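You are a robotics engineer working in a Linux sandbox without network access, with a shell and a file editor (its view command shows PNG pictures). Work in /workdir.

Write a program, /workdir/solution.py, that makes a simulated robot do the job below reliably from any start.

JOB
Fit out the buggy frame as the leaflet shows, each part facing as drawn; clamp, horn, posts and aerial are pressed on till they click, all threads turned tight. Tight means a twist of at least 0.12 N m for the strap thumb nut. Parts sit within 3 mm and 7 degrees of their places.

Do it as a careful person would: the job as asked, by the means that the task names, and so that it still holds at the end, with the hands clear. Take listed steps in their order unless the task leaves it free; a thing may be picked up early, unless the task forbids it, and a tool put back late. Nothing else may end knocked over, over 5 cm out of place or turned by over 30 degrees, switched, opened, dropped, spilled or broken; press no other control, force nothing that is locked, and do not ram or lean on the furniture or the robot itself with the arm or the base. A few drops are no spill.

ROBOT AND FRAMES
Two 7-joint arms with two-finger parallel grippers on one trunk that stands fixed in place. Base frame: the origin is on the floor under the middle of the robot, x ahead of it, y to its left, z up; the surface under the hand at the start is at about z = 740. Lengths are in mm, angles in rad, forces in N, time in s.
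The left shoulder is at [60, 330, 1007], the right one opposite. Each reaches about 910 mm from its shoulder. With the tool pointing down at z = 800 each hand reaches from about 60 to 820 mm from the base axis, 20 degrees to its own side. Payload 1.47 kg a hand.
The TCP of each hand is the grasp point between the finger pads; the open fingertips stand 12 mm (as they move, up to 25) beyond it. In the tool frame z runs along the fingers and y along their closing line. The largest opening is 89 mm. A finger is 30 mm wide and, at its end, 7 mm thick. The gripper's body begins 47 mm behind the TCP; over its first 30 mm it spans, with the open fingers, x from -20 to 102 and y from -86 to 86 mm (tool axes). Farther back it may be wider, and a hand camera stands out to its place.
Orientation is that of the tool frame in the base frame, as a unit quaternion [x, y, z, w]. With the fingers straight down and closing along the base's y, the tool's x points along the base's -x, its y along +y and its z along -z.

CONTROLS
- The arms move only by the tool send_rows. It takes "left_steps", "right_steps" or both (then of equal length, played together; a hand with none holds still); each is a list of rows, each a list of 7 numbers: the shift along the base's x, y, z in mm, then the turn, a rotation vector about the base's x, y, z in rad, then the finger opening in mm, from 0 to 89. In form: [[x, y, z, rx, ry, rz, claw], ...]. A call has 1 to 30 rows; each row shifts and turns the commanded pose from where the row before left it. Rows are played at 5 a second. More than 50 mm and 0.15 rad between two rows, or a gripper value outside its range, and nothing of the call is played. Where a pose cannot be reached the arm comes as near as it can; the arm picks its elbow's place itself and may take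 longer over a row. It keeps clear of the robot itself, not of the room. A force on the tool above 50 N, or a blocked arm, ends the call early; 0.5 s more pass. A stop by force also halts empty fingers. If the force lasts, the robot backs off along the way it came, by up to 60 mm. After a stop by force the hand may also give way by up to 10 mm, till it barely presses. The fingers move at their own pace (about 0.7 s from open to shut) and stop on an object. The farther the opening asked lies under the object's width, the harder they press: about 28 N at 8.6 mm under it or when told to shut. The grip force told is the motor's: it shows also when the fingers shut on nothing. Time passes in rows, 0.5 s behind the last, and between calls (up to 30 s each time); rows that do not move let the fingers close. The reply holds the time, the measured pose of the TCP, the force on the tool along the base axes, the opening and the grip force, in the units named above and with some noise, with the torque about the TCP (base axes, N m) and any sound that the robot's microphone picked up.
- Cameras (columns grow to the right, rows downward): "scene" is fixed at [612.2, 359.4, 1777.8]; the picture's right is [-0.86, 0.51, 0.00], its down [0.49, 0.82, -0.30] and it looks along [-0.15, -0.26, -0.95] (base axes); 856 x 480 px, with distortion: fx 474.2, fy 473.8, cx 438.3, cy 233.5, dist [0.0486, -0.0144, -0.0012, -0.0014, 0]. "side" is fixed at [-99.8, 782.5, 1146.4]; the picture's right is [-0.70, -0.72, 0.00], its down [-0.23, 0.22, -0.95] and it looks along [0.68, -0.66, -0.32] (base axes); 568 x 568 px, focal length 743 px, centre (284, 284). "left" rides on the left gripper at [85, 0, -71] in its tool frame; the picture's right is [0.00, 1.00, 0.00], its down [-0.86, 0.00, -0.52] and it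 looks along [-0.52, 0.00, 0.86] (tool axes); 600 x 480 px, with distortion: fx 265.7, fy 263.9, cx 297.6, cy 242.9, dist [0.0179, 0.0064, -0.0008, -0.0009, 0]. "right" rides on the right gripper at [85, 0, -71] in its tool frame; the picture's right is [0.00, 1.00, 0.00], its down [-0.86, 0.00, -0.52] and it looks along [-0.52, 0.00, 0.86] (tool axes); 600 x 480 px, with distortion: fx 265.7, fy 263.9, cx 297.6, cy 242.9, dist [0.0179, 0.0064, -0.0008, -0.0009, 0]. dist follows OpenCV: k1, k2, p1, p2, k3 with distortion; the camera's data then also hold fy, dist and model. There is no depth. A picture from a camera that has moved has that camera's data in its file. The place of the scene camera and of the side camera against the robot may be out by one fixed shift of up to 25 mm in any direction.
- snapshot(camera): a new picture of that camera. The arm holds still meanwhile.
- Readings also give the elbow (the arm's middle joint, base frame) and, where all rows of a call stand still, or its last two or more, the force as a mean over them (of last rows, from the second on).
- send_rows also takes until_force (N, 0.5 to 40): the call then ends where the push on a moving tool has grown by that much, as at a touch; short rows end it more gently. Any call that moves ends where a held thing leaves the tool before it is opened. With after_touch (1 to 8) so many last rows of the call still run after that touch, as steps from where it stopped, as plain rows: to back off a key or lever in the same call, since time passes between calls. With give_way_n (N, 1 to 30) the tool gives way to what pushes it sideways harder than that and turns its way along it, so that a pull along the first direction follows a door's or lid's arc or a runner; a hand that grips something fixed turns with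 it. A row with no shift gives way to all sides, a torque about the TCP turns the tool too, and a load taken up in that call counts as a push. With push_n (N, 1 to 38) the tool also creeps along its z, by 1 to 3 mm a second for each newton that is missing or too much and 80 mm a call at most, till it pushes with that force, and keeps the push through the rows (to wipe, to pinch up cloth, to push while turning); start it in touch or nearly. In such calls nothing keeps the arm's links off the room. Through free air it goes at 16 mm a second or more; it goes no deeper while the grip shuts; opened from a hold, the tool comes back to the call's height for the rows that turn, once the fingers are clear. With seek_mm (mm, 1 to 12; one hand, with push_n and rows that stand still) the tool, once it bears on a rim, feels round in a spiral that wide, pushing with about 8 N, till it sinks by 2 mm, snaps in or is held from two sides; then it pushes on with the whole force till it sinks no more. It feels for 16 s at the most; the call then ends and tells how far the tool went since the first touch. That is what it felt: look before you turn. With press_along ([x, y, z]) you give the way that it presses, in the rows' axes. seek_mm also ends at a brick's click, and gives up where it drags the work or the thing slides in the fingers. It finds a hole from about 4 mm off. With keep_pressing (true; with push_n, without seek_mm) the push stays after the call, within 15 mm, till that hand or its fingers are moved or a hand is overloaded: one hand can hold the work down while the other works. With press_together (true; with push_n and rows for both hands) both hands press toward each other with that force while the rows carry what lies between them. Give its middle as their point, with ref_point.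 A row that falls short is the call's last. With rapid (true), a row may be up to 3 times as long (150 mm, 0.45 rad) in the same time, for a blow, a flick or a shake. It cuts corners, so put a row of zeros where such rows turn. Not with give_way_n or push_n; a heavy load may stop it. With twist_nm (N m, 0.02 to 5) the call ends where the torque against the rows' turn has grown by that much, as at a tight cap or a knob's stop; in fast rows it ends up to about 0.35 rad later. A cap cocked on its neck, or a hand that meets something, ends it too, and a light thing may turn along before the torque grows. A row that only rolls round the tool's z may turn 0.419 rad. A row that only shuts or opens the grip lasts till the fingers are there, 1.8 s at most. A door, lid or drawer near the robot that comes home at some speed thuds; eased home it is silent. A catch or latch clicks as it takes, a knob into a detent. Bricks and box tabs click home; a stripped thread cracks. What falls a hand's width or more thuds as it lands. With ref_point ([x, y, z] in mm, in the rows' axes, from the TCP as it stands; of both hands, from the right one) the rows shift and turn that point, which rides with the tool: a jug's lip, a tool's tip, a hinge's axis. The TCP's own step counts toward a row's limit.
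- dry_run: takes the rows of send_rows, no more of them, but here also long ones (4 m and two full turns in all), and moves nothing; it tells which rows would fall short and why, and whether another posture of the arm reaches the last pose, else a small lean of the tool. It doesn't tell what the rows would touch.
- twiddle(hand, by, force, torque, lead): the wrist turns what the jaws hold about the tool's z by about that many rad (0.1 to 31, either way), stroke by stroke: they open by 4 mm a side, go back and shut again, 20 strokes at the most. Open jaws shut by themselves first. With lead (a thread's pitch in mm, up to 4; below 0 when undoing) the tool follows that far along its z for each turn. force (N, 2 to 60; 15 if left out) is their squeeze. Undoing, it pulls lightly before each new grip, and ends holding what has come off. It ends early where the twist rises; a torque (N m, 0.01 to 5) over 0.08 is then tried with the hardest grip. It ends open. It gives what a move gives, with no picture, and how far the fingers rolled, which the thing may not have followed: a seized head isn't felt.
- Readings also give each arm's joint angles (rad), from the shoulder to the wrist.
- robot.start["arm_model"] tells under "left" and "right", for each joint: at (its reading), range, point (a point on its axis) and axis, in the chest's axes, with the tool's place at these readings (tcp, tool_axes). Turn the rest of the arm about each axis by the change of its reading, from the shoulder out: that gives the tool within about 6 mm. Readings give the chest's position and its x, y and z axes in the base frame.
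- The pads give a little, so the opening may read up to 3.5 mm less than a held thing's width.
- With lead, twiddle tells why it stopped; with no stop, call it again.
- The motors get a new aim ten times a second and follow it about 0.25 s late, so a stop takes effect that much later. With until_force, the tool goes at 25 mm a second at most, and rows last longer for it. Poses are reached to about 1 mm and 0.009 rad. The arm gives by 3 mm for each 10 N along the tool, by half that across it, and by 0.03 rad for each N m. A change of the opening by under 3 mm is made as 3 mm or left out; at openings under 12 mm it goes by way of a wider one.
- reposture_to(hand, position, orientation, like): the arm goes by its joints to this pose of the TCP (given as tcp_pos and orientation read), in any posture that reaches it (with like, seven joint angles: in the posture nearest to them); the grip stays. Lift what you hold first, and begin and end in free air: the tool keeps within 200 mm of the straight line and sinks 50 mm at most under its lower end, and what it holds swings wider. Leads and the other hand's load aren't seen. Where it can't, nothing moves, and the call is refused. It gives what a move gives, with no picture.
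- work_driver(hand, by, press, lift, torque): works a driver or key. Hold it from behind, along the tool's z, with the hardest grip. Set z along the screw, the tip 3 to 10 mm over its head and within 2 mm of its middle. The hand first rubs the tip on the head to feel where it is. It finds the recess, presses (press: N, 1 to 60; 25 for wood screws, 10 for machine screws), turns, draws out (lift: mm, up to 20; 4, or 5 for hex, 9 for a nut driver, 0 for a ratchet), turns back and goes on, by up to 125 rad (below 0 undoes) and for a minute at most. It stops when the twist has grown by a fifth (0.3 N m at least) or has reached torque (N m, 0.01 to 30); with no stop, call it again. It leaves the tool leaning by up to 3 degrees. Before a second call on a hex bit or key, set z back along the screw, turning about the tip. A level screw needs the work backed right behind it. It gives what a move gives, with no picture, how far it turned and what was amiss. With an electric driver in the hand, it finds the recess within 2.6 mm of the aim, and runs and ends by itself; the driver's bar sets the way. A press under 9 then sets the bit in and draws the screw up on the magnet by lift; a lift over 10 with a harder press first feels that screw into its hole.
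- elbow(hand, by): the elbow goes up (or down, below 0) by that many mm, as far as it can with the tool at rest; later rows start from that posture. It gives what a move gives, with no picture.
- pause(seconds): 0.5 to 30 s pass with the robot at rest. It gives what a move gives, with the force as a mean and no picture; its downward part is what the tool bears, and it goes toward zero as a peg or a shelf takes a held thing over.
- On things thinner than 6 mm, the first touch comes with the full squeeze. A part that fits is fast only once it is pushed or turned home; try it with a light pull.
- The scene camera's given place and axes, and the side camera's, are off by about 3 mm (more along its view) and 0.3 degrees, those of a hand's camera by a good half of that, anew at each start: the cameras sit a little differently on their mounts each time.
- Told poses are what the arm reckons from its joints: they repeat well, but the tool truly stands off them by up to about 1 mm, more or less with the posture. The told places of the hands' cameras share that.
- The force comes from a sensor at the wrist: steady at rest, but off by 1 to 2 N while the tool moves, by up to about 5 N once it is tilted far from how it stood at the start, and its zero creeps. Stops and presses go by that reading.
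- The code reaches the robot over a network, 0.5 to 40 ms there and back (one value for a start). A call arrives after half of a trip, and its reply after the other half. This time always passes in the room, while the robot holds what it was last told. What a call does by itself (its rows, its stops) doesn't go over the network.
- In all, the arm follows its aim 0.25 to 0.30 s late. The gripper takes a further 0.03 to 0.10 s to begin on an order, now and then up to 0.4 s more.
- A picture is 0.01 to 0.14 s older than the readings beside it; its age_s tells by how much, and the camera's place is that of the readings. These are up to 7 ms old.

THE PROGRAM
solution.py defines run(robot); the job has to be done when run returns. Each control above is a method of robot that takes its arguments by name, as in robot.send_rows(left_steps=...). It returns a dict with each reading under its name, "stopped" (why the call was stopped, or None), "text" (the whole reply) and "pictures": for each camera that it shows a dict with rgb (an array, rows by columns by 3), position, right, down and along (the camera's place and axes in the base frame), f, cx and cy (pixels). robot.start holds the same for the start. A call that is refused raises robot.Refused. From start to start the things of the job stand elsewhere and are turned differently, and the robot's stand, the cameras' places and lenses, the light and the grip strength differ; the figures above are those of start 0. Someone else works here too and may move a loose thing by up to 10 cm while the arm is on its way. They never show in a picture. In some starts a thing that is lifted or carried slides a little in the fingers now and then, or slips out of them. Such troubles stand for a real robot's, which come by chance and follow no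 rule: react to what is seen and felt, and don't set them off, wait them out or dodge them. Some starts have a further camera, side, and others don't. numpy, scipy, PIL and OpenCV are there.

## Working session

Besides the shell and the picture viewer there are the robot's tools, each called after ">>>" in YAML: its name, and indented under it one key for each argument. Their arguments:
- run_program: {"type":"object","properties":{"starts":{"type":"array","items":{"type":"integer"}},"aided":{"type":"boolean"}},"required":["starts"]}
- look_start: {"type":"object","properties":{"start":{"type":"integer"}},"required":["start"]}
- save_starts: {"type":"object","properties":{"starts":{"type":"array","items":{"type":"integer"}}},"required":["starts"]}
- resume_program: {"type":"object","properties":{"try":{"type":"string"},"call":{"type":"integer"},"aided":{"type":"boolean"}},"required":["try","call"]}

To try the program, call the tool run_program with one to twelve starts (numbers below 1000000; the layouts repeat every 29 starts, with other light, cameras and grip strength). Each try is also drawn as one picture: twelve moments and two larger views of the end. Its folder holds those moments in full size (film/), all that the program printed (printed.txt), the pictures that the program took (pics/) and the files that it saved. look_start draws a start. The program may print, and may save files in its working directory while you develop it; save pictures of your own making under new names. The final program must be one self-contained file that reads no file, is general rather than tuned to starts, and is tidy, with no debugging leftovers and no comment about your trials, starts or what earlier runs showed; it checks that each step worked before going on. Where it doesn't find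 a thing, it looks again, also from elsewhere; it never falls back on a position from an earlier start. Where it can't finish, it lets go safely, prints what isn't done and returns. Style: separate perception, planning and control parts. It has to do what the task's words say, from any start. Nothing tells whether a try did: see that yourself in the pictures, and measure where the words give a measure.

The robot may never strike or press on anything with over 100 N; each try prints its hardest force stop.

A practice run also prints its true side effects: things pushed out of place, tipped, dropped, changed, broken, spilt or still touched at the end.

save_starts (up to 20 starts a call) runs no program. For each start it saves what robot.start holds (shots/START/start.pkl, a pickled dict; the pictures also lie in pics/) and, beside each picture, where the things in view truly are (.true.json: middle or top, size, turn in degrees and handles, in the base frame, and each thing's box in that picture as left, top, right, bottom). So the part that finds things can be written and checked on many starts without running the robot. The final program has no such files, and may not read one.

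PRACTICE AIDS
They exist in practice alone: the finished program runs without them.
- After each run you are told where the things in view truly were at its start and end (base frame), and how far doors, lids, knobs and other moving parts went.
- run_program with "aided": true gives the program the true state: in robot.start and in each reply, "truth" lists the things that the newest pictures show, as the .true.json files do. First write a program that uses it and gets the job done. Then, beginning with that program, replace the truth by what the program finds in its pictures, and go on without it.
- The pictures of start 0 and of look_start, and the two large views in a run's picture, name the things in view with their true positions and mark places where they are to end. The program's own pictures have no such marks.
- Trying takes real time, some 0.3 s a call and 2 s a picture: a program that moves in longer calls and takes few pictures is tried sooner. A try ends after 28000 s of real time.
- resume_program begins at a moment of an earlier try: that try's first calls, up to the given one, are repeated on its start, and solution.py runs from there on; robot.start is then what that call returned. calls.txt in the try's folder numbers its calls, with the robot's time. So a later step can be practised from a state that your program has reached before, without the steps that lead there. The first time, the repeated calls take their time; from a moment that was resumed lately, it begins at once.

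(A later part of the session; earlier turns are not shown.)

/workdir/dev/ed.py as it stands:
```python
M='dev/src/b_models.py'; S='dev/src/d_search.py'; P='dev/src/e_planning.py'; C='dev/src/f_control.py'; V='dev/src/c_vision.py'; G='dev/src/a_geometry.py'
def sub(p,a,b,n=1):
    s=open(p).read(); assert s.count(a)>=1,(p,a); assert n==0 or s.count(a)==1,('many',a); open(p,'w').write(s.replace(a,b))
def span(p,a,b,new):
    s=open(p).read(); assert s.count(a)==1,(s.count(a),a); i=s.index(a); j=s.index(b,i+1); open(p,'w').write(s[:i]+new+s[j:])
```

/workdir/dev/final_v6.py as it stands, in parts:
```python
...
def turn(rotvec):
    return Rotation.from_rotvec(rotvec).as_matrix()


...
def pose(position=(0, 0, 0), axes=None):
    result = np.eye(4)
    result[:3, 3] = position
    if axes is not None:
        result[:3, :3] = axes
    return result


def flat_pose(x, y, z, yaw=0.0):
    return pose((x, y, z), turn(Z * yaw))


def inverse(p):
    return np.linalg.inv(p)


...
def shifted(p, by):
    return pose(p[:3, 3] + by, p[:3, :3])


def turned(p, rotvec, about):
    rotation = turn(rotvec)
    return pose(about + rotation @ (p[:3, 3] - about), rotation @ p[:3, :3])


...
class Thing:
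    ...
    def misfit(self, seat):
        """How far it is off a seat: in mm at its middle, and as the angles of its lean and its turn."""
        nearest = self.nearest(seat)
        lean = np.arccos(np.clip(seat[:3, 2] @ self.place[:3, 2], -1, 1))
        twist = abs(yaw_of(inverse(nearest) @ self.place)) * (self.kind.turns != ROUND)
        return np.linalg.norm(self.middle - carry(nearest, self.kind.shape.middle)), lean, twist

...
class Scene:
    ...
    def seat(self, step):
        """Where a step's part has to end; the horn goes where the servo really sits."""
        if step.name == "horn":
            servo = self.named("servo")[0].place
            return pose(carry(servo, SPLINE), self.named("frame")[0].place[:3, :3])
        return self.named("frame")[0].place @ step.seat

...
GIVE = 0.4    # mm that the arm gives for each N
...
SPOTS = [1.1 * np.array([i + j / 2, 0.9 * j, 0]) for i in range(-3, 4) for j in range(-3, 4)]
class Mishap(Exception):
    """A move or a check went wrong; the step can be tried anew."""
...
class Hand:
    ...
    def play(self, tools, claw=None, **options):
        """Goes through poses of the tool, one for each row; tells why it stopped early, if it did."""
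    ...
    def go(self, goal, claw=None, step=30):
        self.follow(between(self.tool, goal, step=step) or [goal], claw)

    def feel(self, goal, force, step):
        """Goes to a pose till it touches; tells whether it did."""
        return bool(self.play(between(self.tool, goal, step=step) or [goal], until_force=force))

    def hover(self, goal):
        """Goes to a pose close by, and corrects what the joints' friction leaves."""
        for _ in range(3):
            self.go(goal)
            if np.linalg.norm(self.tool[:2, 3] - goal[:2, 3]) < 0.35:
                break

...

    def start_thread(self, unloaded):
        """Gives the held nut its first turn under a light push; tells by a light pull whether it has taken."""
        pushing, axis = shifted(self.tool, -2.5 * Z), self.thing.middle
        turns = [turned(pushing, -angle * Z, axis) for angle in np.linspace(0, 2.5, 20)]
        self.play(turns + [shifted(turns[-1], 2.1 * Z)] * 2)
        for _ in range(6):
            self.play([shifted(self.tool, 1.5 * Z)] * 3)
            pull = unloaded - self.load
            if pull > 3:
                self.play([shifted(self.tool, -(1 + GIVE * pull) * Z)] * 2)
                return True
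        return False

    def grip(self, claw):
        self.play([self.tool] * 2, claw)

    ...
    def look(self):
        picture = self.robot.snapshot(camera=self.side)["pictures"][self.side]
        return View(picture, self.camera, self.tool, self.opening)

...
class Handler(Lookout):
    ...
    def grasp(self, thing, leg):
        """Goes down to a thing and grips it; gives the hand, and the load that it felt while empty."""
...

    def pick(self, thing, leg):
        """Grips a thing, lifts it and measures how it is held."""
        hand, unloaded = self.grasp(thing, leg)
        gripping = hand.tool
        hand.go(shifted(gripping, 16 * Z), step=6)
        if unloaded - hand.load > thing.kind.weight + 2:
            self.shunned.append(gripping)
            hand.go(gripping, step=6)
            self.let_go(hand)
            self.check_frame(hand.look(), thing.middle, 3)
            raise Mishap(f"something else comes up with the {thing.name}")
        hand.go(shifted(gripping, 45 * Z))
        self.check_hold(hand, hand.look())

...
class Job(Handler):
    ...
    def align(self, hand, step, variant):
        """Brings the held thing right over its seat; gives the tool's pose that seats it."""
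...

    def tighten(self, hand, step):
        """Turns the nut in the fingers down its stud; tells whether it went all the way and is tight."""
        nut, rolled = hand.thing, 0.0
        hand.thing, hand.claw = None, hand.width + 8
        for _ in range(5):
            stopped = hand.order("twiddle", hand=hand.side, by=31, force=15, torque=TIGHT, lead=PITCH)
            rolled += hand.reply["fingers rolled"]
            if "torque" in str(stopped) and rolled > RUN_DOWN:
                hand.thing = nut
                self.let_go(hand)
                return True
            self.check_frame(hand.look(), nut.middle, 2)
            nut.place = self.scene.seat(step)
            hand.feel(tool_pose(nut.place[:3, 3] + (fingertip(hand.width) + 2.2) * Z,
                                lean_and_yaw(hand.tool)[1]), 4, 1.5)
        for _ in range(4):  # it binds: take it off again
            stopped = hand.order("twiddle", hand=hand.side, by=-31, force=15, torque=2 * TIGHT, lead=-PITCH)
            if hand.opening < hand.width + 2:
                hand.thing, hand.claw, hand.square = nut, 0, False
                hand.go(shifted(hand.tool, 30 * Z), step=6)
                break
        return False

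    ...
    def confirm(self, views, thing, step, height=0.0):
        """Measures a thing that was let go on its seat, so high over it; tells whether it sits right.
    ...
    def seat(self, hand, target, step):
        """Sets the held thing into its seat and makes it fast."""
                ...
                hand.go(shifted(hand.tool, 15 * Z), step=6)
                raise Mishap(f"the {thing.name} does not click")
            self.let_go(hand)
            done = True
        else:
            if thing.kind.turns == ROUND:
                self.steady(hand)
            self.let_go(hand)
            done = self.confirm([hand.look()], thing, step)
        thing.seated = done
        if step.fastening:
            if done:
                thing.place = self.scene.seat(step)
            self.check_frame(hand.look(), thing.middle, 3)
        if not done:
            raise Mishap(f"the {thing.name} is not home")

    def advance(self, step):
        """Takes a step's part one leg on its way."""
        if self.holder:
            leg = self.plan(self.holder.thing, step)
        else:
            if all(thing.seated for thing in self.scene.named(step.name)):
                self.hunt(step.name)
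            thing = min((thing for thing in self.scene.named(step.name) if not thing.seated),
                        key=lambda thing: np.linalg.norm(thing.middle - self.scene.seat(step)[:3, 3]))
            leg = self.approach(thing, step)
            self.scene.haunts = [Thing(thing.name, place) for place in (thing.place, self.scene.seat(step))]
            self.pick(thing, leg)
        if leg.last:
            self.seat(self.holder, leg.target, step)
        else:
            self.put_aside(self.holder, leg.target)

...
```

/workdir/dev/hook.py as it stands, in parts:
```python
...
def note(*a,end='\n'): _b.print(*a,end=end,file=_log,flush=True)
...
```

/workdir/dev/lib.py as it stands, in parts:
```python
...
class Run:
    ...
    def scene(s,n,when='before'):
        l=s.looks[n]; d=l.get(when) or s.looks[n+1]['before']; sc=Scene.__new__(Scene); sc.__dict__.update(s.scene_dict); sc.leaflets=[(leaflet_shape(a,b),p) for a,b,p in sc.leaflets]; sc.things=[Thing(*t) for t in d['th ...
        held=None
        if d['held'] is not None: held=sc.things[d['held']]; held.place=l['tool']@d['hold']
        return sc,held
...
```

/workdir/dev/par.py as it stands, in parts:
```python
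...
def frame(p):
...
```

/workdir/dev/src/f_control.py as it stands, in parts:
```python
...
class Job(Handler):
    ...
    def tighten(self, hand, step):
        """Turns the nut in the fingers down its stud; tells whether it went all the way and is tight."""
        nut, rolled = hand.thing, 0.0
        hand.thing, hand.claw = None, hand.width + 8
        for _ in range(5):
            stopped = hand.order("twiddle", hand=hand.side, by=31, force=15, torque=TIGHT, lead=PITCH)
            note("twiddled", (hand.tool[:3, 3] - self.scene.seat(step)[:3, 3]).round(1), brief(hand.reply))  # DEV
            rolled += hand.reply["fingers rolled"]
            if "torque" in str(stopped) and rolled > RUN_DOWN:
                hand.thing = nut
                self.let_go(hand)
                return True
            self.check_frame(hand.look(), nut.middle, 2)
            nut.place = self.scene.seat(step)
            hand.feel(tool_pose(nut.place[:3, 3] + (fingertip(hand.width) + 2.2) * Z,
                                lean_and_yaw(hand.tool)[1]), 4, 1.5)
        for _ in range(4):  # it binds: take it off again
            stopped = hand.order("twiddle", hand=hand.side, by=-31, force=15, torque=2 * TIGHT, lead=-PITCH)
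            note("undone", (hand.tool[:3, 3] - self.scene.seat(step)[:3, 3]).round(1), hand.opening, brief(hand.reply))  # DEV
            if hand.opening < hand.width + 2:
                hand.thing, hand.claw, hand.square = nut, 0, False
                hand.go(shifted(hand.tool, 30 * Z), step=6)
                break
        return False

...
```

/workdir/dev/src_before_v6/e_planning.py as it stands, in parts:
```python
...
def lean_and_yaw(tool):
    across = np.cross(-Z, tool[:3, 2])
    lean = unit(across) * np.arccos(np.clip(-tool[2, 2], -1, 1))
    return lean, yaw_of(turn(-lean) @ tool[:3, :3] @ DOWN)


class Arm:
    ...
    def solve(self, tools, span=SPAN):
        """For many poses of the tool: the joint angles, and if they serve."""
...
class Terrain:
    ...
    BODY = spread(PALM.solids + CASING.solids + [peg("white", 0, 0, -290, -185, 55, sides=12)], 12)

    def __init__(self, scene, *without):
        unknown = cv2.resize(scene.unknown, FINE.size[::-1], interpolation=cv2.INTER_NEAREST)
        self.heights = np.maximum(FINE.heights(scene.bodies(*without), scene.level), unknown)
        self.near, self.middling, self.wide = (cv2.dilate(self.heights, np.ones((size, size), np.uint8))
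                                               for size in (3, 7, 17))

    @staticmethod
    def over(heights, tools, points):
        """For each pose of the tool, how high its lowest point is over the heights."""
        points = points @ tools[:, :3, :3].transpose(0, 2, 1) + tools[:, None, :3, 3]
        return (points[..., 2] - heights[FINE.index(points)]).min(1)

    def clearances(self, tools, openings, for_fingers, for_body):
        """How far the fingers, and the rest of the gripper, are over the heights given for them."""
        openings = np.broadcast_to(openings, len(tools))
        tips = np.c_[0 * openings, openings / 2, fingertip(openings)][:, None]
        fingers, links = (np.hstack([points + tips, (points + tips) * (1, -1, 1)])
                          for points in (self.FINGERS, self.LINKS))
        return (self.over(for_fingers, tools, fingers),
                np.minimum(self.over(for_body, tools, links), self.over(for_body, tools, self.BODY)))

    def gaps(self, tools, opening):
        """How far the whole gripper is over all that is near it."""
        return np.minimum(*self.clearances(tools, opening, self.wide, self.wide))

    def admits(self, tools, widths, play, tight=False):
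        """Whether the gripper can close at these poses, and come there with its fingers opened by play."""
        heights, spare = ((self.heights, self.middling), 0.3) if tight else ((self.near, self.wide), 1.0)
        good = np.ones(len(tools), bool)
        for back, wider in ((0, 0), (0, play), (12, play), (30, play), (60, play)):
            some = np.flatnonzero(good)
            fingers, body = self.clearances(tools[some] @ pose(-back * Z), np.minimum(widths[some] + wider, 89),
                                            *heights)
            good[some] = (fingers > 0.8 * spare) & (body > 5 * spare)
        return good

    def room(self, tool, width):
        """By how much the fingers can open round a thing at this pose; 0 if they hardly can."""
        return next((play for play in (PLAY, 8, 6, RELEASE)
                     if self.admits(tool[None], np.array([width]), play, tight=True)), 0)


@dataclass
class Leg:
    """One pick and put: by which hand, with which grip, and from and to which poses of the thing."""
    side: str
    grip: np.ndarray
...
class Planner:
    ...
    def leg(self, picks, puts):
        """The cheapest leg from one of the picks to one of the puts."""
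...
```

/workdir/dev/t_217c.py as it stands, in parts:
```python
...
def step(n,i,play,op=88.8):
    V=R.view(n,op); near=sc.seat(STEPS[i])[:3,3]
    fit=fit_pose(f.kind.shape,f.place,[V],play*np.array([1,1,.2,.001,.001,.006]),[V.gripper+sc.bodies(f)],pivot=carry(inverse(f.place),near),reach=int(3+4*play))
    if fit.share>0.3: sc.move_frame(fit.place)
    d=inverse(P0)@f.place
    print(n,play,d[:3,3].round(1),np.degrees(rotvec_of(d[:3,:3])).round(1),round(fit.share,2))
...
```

```bash
cd /workdir; for f in runs/0{55,59,62,63,67}_start*/log.txt; do echo -n "$(echo $f | sed 's/runs.//; s/_start/:/; s/.log.txt//') "; awk '/^== /{on=($2=="nut:")} on' $f | grep -a -o 'sag [-0-9.]*\|down \[[^]]*\]\|rubs [0-9.]*\|pull [-0-9.]*\|([-0-9.]*N [-0-9.]*)\|twiddled\|^== nut' | sed -E 's/down \[ *([-0-9.]+) +([-0-9.]+) +([-0-9.]+) *\]/d\3/; s/== nut/|/; s/twiddled/T/; s/pull [-0-9.]*/P/; s/\(([-0-9.]*)N.*/\1N/' | tr '\n' ' ' | cut -c1-230; echo; done; grep -a -A12 '^== nut' runs/067_start266/log.txt | cut -c1-200 | head -24
```

```text
055:223 | | d4.8 P 2.8N 7.1N T T T | d5.2 P 1.8N 6.6N T T 

055:225 | | d4. P 4.9N T T | d7.8 d8.2 d5.1 P 4.9N T T 

055:226 | | d5.5 P 4.4N T T | d7.9 d5.6 P -0.1N 5.2N T T 

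055:229 | | d5.3 P -2.4N 1.3N 5.2N T T | d5.4 P 2.7N 7.8N T T 

055:231 | d4. P 3.1N T T | | | | d8.1 d8.3 d7.7 d7.7 d8.7 d5.3 P 4.6N T T T 

055:232 | d4.4 P 4.5N T T T | | d7.4 d8.3 d5.5 P 7.9N T T 

059:211 | d5.9 P 7.4N T T | | d8.1 d7.8 d5.1 P 8.7N T T 

059:217 | | | d5.3 P -2.6N 2.1N 5.5N T T | rubs 6.4 d4.5 P 2.8N 7.9N T T 

059:224 | d4. P 2.8N 5.2N T T | | d7.1 d7.5 d4.7 P 7.7N T T T 

059:227 | d3.9 P 2.4N 3.6N T T | | d4. P 3.0N 7.6N T T 

059:228 | d5. P 5.6N T T | | d8. d8.1 d7.9 d8.8 d4.9 P 3.3N T T T 

059:230 | | d4.9 P 5.2N T T | d5.3 P 4.8N T T T 

062:237 | | d6.1 P -2.6N 0.6N 1.9N 7.5N T T | d6.1 P 1.7N 7.2N T T T 

062:243 
062:249 | d4.9 P 3.7N T T T | d7.2 d8.3 d5.1 P 2.1N 7.1N T T 

062:252 | d5. P 2.8N 7.0N T T | d5.3 P 1.4N 6.3N T T T 

062:254 | | d5.4 P 5.1N T T | d9.2 d5.8 P 0.4N 0.4N 0.1N 0.1N 0.2N 0.6N | d7.6 d5.1 P 4.4N T T 

063:237 | sag -0.6 d6. P 1.0N 3.2N T T | sag -0.5 d5. P 4.0N T T T 

063:243 | sag 0.2 d4.8 P 1.6N 7.1N T T | sag 0.4 d7.5 d7.7 d5.4 P 1.3N 6.8N T T 

063:244 | sag 0.3 d5.3 P 5.2N T T T | | sag 0.2 d5.8 P 3.2N T T T 

063:252 | sag 0.2 d5.4 P 1.9N 6.2N T T T | sag 0.1 d8. d5.6 P -0.2N 2.4N 7.5N T T 

067:266 | sag 1.8 d4.8 P 5.2N T T | sag 2.1 d7.5 d7.5 d5.4 P 2.0N 6.8N T T 

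067:269 | sag -0.5 d4.9 P 7.4N T T | | sag -0.6 d5.2 P 1.7N 7.1N T T T 

== nut: right w21.8 last True square True cost 1.8 t=720.8 [0, 0] grip 21.6 False
weight 0.1 #105 held 0.76 -0.7 0.0 0.0 | 0.0 2.3 0.0; TRUE [-0.7  0.6  0.1] tilt 0/2 yaw -65.0/-180
#106 frame 0.67 -0.6 -0.2 0.4 | -0.0 -0.1 0.1; held 0.79 -0.0 -0.0 0.0 | 0.0 -0.0 -0.0; TRUE [-0.4  0.  -0.2] tilt 3/0 yaw 128.0/14
sag 1.8 #107 frame 0.58 0.2 0.0 -0.0 | -0.0 -0.0 -0.0; held 0.77 0.0 0.0 -0.0 | 0.0 -0.1 0.0; TRUE [-0.5  0.  -0.3] tilt 3/1 yaw 128.0/14
over [-0.8 -0. ] down [-0.9 -0.1  4.8]
pull -0.1 [-0.5  0.1 -0.5] (5.2N -0.5) twiddled [-0.6  1.  25.8] fingers rolled: 19.373 / strokes: 7
#108 frame 0.66 -0.4 1.8 -0.1 | 0.0 -0.0 -0.3; twiddled [ 0.7 -1.4 26.3] fingers rolled: 15.76 / strokes: 8 / stopped: the twist at the wrist rose to the torque asked for
#109 frame 0.60 0.4 -1.7 0.0 | -0.0 -0.0 0.2; TRUE [-0.8  0.5  0.3] tilt 0/0 yaw 119.0/-90
<<state10 call 527 clock 894.2 real 910 cpu 85>>
#110 lying 0.91 0.7 0.2 -0.0 | 0.0 -0.0 -0.3; TRUE [-1.2 -0.2  0.2] tilt 0/0 yaw -115.0/-0
== nut: right w21.8 last True square True cost 1.8 t=896.6 [0, 0] grip 22.1 False
weight 0.5 #111 held 0.76 -0.6 -0.1 -0.0 | 0.0 -1.6 -0.0; TRUE [ 0.1 -0.3  0.8] tilt 0/1 yaw -115.0/14
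#112 frame 0.65 -0.2 -0.2 -0.2 | 0.0 -0.0 -0.0; held 0.71 0.3 0.1 0.0 | 0.0 4.2 0.0; TRUE [-0.9  0.2 -0.1] tilt 2/4 yaw -98.0/31
sag 2.1 #113 frame 0.56 0.0 0.3 0.0 | -0.0 -0.0 -0.0; held 0.77 -0.1 -0.0 -0.0 | 0.0 0.2 0.0; TRUE [-0.6  0.   0.2] tilt 2/0 yaw -98.0/31
#114 frame 0.61 -0.3 1.2 -0.0 | 0.0 0.0 0.0; held 0.78 0.0 -0.0 -0.0 | -0.0 -0.0 0.0; TRUE [-0.7  0.1  0.1] tilt 3/0 yaw -98.0/31
#115 frame 0.62 0.1 0.4 -0.0 | 0.0 0.0 -0.0; held 0.76 -0.0 0.0 0.0 | 0.0 0.0 -0.0; TRUE [-0.  -0.4  0.2] tilt 3/0 yaw -98.0/31
over [-0.1 -0.3] down [0.2 0.  7.5]
over [1.2 0.8] down [1.  0.4 7.5]
over [-0.1 -0.3] down [-0.3 -1.   5.4]
pull -0.7 [-1.5 -0.9 -0.4] (2.0N -0.4) (6.8N -0.4) twiddled [-3.  -0.8 28.9] fingers rolled: 19.199 / strokes: 7
#116 frame 0.58 -1.8 0.8 0.1 | -0.0 -0.0 0.4; twiddled [-0.4  0.5 25.6] fingers rolled: 15.324 / strokes: 7 / stopped: the twist at the wrist rose to the torque asked for
#117 frame 0.73 -0.2 -1.0 -0.4 | 0.1 0.1 -1.5; TRUE [-0.4  0.1  0.7] tilt 0/0 yaw -104.0/-91
<<state11 call 568 clock 1073.8 real 1163 cpu 87>>
```

```bash
cd /workdir; cp -r dev/src dev/src_before_v7; cp dev/final_v6.py solution.py; python3 - <<'E'
import sys; sys.path.insert(0,'dev')
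from ed import *
span(C,'''    def start_thread(self, unloaded):''','''    def grip(self, claw):''','''    def tug(self, unloaded, rise):
        """Raises the held thing bit by bit; tells whether it is caught, and then lets the pull off again."""
        for _ in range(int(np.ceil(rise / 1.5))):
            self.play([shifted(self.tool, 1.5 * Z)] * 3)
            pull = unloaded - self.load
            note(f"({pull:.1f}N {self.tool[2, 3]:.1f})", end=" ")  # DEV
            if pull > 3:
                self.play([shifted(self.tool, -(1 + GIVE * pull) * Z)] * 2)
                return True
        return False

    def turn_on(self):
        """Gives the held nut a first turn under a light push."""
        pushing, axis = shifted(self.tool, -2.5 * Z), self.thing.middle
        turns = [turned(pushing, -angle * Z, axis) for angle in np.linspace(0, 2.5, 20)]
        self.play(turns + [shifted(turns[-1], 2.1 * Z)] * 2)
        note("pull 0", end=" ")  # DEV

''')
span(C,'''    @staticmethod
    def probe(hand, step, goal):''','''    def tighten(self, hand, step):''','''    @staticmethod
    def probe(hand, step, goal):
        """Lowers the held thing at its seat, and then round it, till it sinks in; tells whether it did.

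        A nut sinks but little, so it is turned wherever it may be on, and a light pull tells whether it has taken.
        """
        sunk = {None: 3, "click": 0.65 * step.entry, "thread": step.entry + 0.3}[step.fastening]
        spots = np.array(SPOTS) @ turn(Z * lean_and_yaw(goal)[1]).T
        least, best, unloaded = np.inf, np.zeros(3), hand.load
        for _ in range(13):
            number = np.argmin(np.linalg.norm(spots - best, axis=1) + 0.5 * np.linalg.norm(spots, axis=1))
            spot, spots = spots[number], np.delete(spots, number, 0)
            hand.hover(shifted(goal, spot + (step.entry + 3) * Z))
            note("over", (hand.tool[:2, 3] - goal[:2, 3]).round(1), end=" ")  # DEV
            hand.feel(shifted(goal, spot - 8 * Z), 3.5, 1.5)
            if sunk < hand.tool[2, 3] - goal[2, 3] < step.entry - 0.5:  # it is partly in, and may only rub
                note("rubs", round(hand.tool[2, 3] - goal[2, 3], 1), end=" ")  # DEV
                hand.feel(shifted(hand.tool, -8 * Z), 4, 1.5)
            height = hand.tool[2, 3] - goal[2, 3]
            note("down", (hand.tool[:3, 3] - goal[:3, 3]).round(1))  # DEV
            if step.fastening == "thread":
                if height < sunk:
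                    hand.turn_on()
                if hand.tug(unloaded, 9 if height < sunk else 6):
                    return True
            elif height < sunk or hand.clicked:
                return True
            if height > step.entry + 2.2:  # it meets the rim too early, so it has slid down in the fingers
                hand.anchor = hand.hold = pose(hand.tool[2, :3] * (step.entry - height - 1)) @ hand.hold
                break
            if height < least - 0.6:
                least, best = height, spot
            if step.fastening != "thread":
                hand.go(shifted(hand.tool, (step.entry + 3 - height) * Z), step=6)
        return False

    def lower(self, hand, step, variant):
        """Lowers the held thing into its seat; gives the tool's pose that would have it home."""
        for _ in range(2):
            if step.fastening == "thread":  # the wrist needs room for the nut's first turn
                wrist = hand.arm.solve((self.scene.seat(step) @ variant @ inverse(hand.hold))[None])[0][0, 6]
                variant = variant @ flat_pose(0, 0, 0, max(wrist - 0.2, 0))
            goal = self.align(hand, step, variant)
            if self.probe(hand, step, goal):
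                return goal
            hand.go(shifted(hand.tool, 15 * Z), step=6)
        hand.square = False
        self.shunned.append(goal)
        raise Mishap(f"the {step.name} does not go into its seat")

''')
sub(C,'''    def pick(self, thing, leg):
        """Grips a thing, lifts it and measures how it is held."""
        hand, unloaded = self.grasp(thing, leg)
        gripping = hand.tool
''','''    def lift(self, hand, unloaded):
        """Lifts the thing that was just gripped, and measures how it is held."""
        thing, gripping = hand.thing, hand.tool
''')
sub(C,'''            done = self.confirm([hand.look()], thing, step)
        thing.seated = done
        if step.fastening:''','''            done = self.confirm([hand.look()], thing, step)
        self.conclude(hand, thing, step, done)

    def conclude(self, hand, thing, step, done):
        """Notes whether a thing is home; making it fast may have moved the frame."""
        thing.seated = done
        if step.fastening:''')
sub(C,'''            self.pick(thing, leg)
''','''            on_stud = step.fastening == "thread" and thing.misfit(self.scene.seat(step))[0] < step.entry + 1
            hand, unloaded = self.grasp(thing, leg)
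            if on_stud and leg.last and hand.tug(unloaded, 6):
                self.conclude(hand, thing, step, self.tighten(hand, step))
                return
            self.lift(hand, unloaded)
''')
E
grep -n "pick\b\|start_thread" dev/src/*.py dev/hook.py dev/x_*.py | cut -c1-140; sed -n 330,527p dev/src/e_planning.py
```

```text
dev/src/e_planning.py:227:    """One pick and put: by which hand, with which grip, and from and to which poses of the thing."""
            chosen = [end.costs[:, order[0]].argmin() for end in ends]
            doubtful = [end for end, at in zip(ends, chosen) if not end.sure[at, order[0]]]
            if not doubtful:
                source, target = (end.places[at] for end, at in zip(ends, chosen))
                return Leg(side, self.grips[order[0]], self.widths[order[0]], source, target,
                           totals[side][order[0]], self.square)
            doubtful[0].check(order)

    def spots(self):
        """Some free places on the table, the handiest first."""
        scene = self.scene
        room = scene.open_space(self.thing) - max(self.thing.kind.shape.radius, 22)
        bound = scene.seat(self.step)[1, 3] if self.step else self.thing.middle[1]
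        handy = np.array([420.0, 0.7 * bound + 0.3 * self.thing.middle[1]])
        costs = np.linalg.norm(ROUGH.centres - handy, axis=-1) + 10 * np.maximum(30 - room, 0)
        shoulder = np.abs(next(iter(self.arms.values())).shoulder[:2])
        costs += 3 * np.maximum(360 - np.linalg.norm(np.abs(ROUGH.centres) - shoulder, axis=-1), 0)
        costs[room <= 8] = np.inf
        for _ in range(5):
            if np.isfinite(costs.min()):
                spot = ROUGH.centres[np.unravel_index(costs.argmin(), costs.shape)]
                costs[ROUGH.around(spot, 70) > 0] = np.inf
                yield spot

    def stop(self, down, stands, spot):
        """The best leg to a rest at a spot; its cost includes the leg from there to the seat.

        A stand is how the thing is let go: the direction that points down, the height, and a cost.
        """
        kind, level, yaws, dead_end = self.thing.kind, self.scene.level, np.arange(12) * np.pi / 6, None
        puts = self.stances([kind.resting(tipped, *spot, level + drop, yaw)
                             for yaw in yaws for tipped, drop, _ in stands],
                            RELEASE, [cost for _ in yaws for _, _, cost in stands])
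        while leg := self.leg(self.picks, puts):
            leg.last = False
            if self.holder:
                return leg
            number = np.abs(puts[leg.side].places - leg.target).sum((1, 2)).argmin() // len(stands)
            rested = kind.resting(down, *spot, level, yaws[number])
            onward = self.leg(self.stances(kind.variants(rested), PLAY), self.seats)
            leg.cost += onward.cost if onward else 100
            changed = angle_between(self.thing.nearest(rested), self.thing.place) > 0.8
            if onward or (changed and unit(down) @ self.step.seat[2, :3] > -0.5):
                return leg
            dead_end = dead_end or leg
            for put in puts.values():
                put.costs[number * len(stands):(number + 1) * len(stands)] = np.inf
        return dead_end

    def relay(self):
        """A leg that leaves the thing on the table as near as can be to how it is seated."""
        kind, spots, best = self.thing.kind, list(self.spots()), None
        doubt = 6 if self.thing.fallen else 2  # that it falls the right way, for each step that it is left tipped
        for down in sorted(kind.rests, key=lambda down: unit(down) @ self.step.seat[2, :3]):
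            loose = [(tipped, drop, doubt * number + 1.3 * drop) for drop in (0, 3, 7)
                     for number, tipped in enumerate([down] + kind.tipped(down, self.thing.down))]
            for spot, stands in itertools.product(spots, (loose[:1], loose)):
                best = min(filter(None, [best, self.stop(down, stands, spot)]), key=lambda leg: leg.cost, default=None)
                if best and best.cost < 15:
                    break
            if best and not 29.5 < best.cost < 100:
                break
        return best

    def fetch(self):
        """A leg that brings the thing to a handy place on the table, if it can with the same side down."""
        downs = [self.thing.down] + ([self.grips[0, :3, 2]] if self.holder else [])
        stands = list(itertools.product((0, 4, 12, 25) if self.holder else (0,), np.arange(8) * np.pi / 4))
        for down, spot in itertools.product(downs, self.spots()):
            puts = [self.thing.kind.resting(down, *spot, self.scene.level + drop, yaw) for drop, yaw in stands]
            if leg := self.leg(self.picks, self.stances(puts, RELEASE, [2 * drop for drop, _ in stands])):
                leg.last = False
                return leg
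        return None

    def plan(self):
        """The next leg: straight to the seat, unless that is awkward and a stop on the way makes it easy."""
        if not self.square:
            return self.fetch()
        direct = self.leg(self.picks, self.seats)
        if direct and direct.cost < (25 if self.holder else 11.5):
            return direct
        relay = self.relay()
        return direct if direct and (not relay or direct.cost < relay.cost + 2) else relay


def vantage(hands, terrain, point, distance, earlier):
    """The handiest side and pose of the tool to see a point from, other than from earlier places."""
    best = np.inf, None, None
    for hand in hands:
        outward = unit(np.cross(point - hand.arm.shoulder, Z))
        tools = np.array([tool_pose(point, yaw, lean * outward) for yaw in np.arange(12) * np.pi / 6
                          for lean in (0, 0.3, 0.6)])
        eyes = point - distance * tools[:, :3, :3] @ unit((-0.35, 0, 1))
        tools[:, :3, 3] = eyes - tools[:, :3, :3] @ hand.camera.mount[:3, 3]
        sights = point + np.linspace(0.3, 1, 12)[:, None, None] * (eyes - point)
        angles, good = hand.arm.solve(tools)
        good &= terrain.gaps(tools, 89) > 20
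        good &= np.all(sights[..., 2] > terrain.heights[FINE.index(sights)], 0)
        costs = np.abs(angles - hand.angles).max(1) + hand.parked + 6 * (1 + tools[:, 2, 2])
        costs += hand.arm.misgivings(tools)
        for eye in earlier:
            costs += 12 * np.maximum(0.6 - np.linalg.norm(unit(eyes - point) - unit(eye - point), axis=1), 0)
        costs[~good] = np.inf
        best = min(best, (costs.min(), hand, tools[costs.argmin()]), key=lambda choice: choice[0])
    return best[1:]


def over_crown(arm, angles, crown):
    """The steepest pose of the tool in reach that has the near end of the shut fingertips on a point."""
    reach = crown - arm.shoulder
    yaws = np.arctan2(reach[1], reach[0]) + np.array([0.4, -0.4])  # the wrist's stop lies between them
    tools = np.array([tool_pose(crown, yaw, -lean * turn(Z * yaw) @ Y)
                      @ pose((-min(10 + 20 * lean, 13), 0, 0.7 - fingertip(0)))
                      for lean in np.arange(0, 0.6, 0.05) for yaw in yaws])
    postures, good = arm.solve(tools + pose(40 * Z) - np.eye(4))
    costs = 20 * np.arccos(-tools[:, 2, 2].clip(-1, 1)) + 0.2 * np.abs(postures - angles).max(1)
    return tools[np.argmin(costs + arm.misgivings(tools) + 100 * ~good)]


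def better_places(scene, terrain, thing):
    """The shifts by which a thing can slide over the table, first those that leave most room to grip it."""
    space, skin, choices = scene.open_space(thing), few_points(*thing.body, 400), []
    grips = [(place @ grip, width) for place in thing.kind.variants(thing.place)[:4]
             for grip, width, _ in square_grips(thing.name) + square_grips(thing.name, True)
             if (place @ grip)[2, 2] < -0.99]
    tools, widths = np.reshape([tool for tool, _ in grips], (-1, 4, 4)), np.array([width for _, width in grips])
    for way in turn(np.outer(np.arange(24) * np.pi / 12, Z)) @ X:
        shifts = np.outer([0, 4, 8, 12, 16, *range(20, 121, 10)], way)
        rubbing = (terrain.heights[FINE.index(skin + shifts[:, None])] > skin[:, 2] + 2).mean(1)
        for shift in shifts[np.cumprod(rubbing < rubbing[0] + 0.03) > 0][2:]:
            room = min(space[ROUGH.index(thing.middle + shift)], thing.kind.shape.radius + 35)
            if room > 15:
                room += 10 * min(terrain.admits(tools + pose(shift) - np.eye(4), widths, 6, tight=True).sum(), 6)
                choices.append((0.05 * np.linalg.norm(shift) + 0.2 * shift[0] - room, shift))
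    return [shift for _, shift in sorted(choices, key=lambda choice: choice[0])]


def way_out(hands, scene, thing):
    """How to drag a thing that cannot be gripped to a better place: a hand, its pose on the thing, and a shift."""
    terrain, skin = Terrain(scene, thing), few_points(*thing.body, 400)
    top = skin[skin[:, 2] > skin[:, 2].max() - 1.5]
    point = top[np.linalg.norm(top - thing.middle, axis=1).argmin()]
    for shift, lean, hand in itertools.product(better_places(scene, terrain, thing)[:60:3], (0, 0.25, 0.5), hands):
        outward = unit(np.cross(point - hand.arm.shoulder, Z))
        tools = np.array([tool_pose(point + 12 * lean * Z, yaw, lean * outward) @ pose(-fingertip(0) * Z)
                          for yaw in np.arange(12) * np.pi / 6])
        costs = hand.arm.misgivings(tools) + np.abs(hand.arm.solve(tools)[0] - hand.angles).max(1)
        for step in [50 * Z, shift + 50 * Z, *np.outer(np.linspace(0, 1, 9), shift)]:
            there = tools + pose(step) - np.eye(4)
            fingers, body = terrain.clearances(there, 0, terrain.near, terrain.wide)
            costs[(fingers < 0.8) | (body < 5) | ~hand.arm.solve(there)[1]] = np.inf
        if np.isfinite(costs.min()):
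            return hand, tools[costs.argmin()], shift
    return None


def rows_along(corners):
    """Poses of the tool, one for each row, through corners given as (pose, change of yaw to it)."""
    return [tool for (start, _), (goal, winding) in zip(corners, corners[1:])
            for tool in between(start, goal, winding)]


def scrape(tools, openings, load, terrain):
    """By how much the gripper and its load come too near the things, going through these poses."""
    halves = np.array(tools[-1:] + [half for a, b in zip(tools, tools[1:]) for half in between(a, b, step=14)])
    gaps = np.min([terrain.gaps(halves, opening) for opening in openings], 0)
    if load is not None:
        gaps = np.minimum(gaps, terrain.over(terrain.wide, halves, load))
    aside = np.minimum(*(np.linalg.norm(halves[:, :2, 3] - end[:2, 3], axis=1)
                         + 100 * np.abs(halves[:, :3, :3] - end[:3, :3]).max((1, 2)) for end in (tools[0], tools[-1])))
    return np.where(aside > 2, np.minimum(18, 4 + aside / 2) - gaps, 0).max(initial=0)


def ways(arm, start, angles, goal, openings, load, terrain):
    """Lists of poses that lead from start to goal over the things and round the leaflets, the best first."""
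    winding = arm.winding(start, angles, goal, arm.solve(goal[None])[0][0])
    (lean, yaw), (last_lean, _) = lean_and_yaw(start), lean_and_yaw(goal)
    queue, allowed = [], np.inf
    for rise, pull, slant in itertools.product((0, 25, 50, 80, 120, 170, 230), (0, 70, 150, 250), (0, 1)):
        cruise = min(start[2, 3], goal[2, 3]) + rise
        ends = [np.r_[tool[:2, 3], max(tool[2, 3], cruise)] for tool in (start, goal)]
        inner = [end + unit((arm.shoulder - end) * (1, 0.3, 0)) * min(pull, max(end[0] - 380, 0)) for end in ends]
        corners = [(start, 0)] + [(tool_pose(place, yaw, lean), 0) for place in (ends[0], inner[0])[slant:]]
        corners += [(tool_pose(place, yaw + winding, last_lean), by)
                    for place, by in ((inner[1], winding), (ends[1], 0))[:2 - slant]] + [(goal, 0)]
        if pull or not slant:
            tools = rows_along(corners) or [goal]
            heapq.heappush(queue, (len(tools) + slant, len(queue), None, tools))
    while queue:
        cost, number, closeness, tools = heapq.heappop(queue)
        if closeness is None:
            closeness = scrape([start] + tools, openings, load, terrain)
            cost += 5 * closeness + 50 * (~arm.solve(np.array(tools), SPAN + 8)[1]).sum()
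            heapq.heappush(queue, (cost, number, closeness, tools))
        elif closeness < allowed:
            allowed = min(allowed, closeness + 3)
            yield tools
```

```bash
cd /workdir && wc -l dev/src/*.py && diff -r dev/src dev/src_before_v7 | head -300
```

```text
   217 dev/src/a_geometry.py
   286 dev/src/b_models.py
   278 dev/src/c_vision.py
   523 dev/src/d_search.py
   527 dev/src/e_planning.py
   794 dev/src/f_control.py
  2625 total
diff -r dev/src/f_control.py dev/src_before_v7/f_control.py
132,134c132,138
<     def tug(self, unloaded, rise):
<         """Raises the held thing bit by bit; tells whether it is caught, and then lets the pull off again."""
<         for _ in range(int(np.ceil(rise / 1.5))):
---
>     def start_thread(self, unloaded):
>         """Gives the held nut its first turn under a light push; tells by a light pull whether it has taken."""
>         pushing, axis = shifted(self.tool, -2.5 * Z), self.thing.middle
>         turns = [turned(pushing, -angle * Z, axis) for angle in np.linspace(0, 2.5, 20)]
>         self.play(turns + [shifted(turns[-1], 2.1 * Z)] * 2)
>         note("pull", round(unloaded - self.load, 1), (self.tool[:3, 3] - pushing[:3, 3] - 2.5 * Z).round(1), end=" ")  # DEV
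>         for _ in range(6):
137c141
<             note(f"({pull:.1f}N {self.tool[2, 3]:.1f})", end=" ")  # DEV
---
>             note(f"({pull:.1f}N {self.tool[2, 3] - pushing[2, 3] - 2.5:.1f})", end=" ")  # DEV
143,149d146
<     def turn_on(self):
<         """Gives the held nut a first turn under a light push."""
<         pushing, axis = shifted(self.tool, -2.5 * Z), self.thing.middle
<         turns = [turned(pushing, -angle * Z, axis) for angle in np.linspace(0, 2.5, 20)]
<         self.play(turns + [shifted(turns[-1], 2.1 * Z)] * 2)
<         note("pull 0", end=" ")  # DEV
< 
473,475c470,473
<     def lift(self, hand, unloaded):
<         """Lifts the thing that was just gripped, and measures how it is held."""
<         thing, gripping = hand.thing, hand.tool
---
>     def pick(self, thing, leg):
>         """Grips a thing, lifts it and measures how it is held."""
>         hand, unloaded = self.grasp(thing, leg)
>         gripping = hand.tool
554,558c552,553
<         """Lowers the held thing at its seat, and then round it, till it sinks in; tells whether it did.
< 
<         A nut sinks but little, so it is turned wherever it may be on, and a light pull tells whether it has taken.
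<         """
<         sunk = {None: 3, "click": 0.65 * step.entry, "thread": step.entry + 0.3}[step.fastening]
---
>         """Lowers the held thing at its seat, and then round it, till it sinks in; tells whether it did."""
>         sunk = {None: 3, "click": 0.65 * step.entry, "thread": step.entry - 0.7}[step.fastening]
560c555
<         least, best, unloaded = np.inf, np.zeros(3), hand.load
---
>         least, best = np.inf, np.zeros(3)
572,577c567
<             if step.fastening == "thread":
<                 if height < sunk:
<                     hand.turn_on()
<                 if hand.tug(unloaded, 9 if height < sunk else 6):
<                     return True
<             elif height < sunk or hand.clicked:
---
>             if height < sunk or hand.clicked:
580c570,571
<                 hand.anchor = hand.hold = pose(hand.tool[2, :3] * (step.entry - height - 1)) @ hand.hold
---
>                 hand.hold = inverse(hand.tool) @ shifted(hand.thing.place, (step.entry - height - 1) * Z)
>                 hand.anchor = hand.hold
584,585c575
<             if step.fastening != "thread":
<                 hand.go(shifted(hand.tool, (step.entry + 3 - height) * Z), step=6)
---
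>             hand.go(shifted(hand.tool, (step.entry + 3 - height) * Z), step=6)
595c585,586
<             if self.probe(hand, step, goal):
---
>             unloaded = hand.load
>             if self.probe(hand, step, goal) and (step.fastening != "thread" or hand.start_thread(unloaded)):
687,690d677
<         self.conclude(hand, thing, step, done)
< 
<     def conclude(self, hand, thing, step, done):
<         """Notes whether a thing is home; making it fast may have moved the frame."""
711,716c698
<             on_stud = step.fastening == "thread" and thing.misfit(self.scene.seat(step))[0] < step.entry + 1
<             hand, unloaded = self.grasp(thing, leg)
<             if on_stud and leg.last and hand.tug(unloaded, 6):
<                 self.conclude(hand, thing, step, self.tighten(hand, step))
<                 return
<             self.lift(hand, unloaded)
---
>             self.pick(thing, leg)
```

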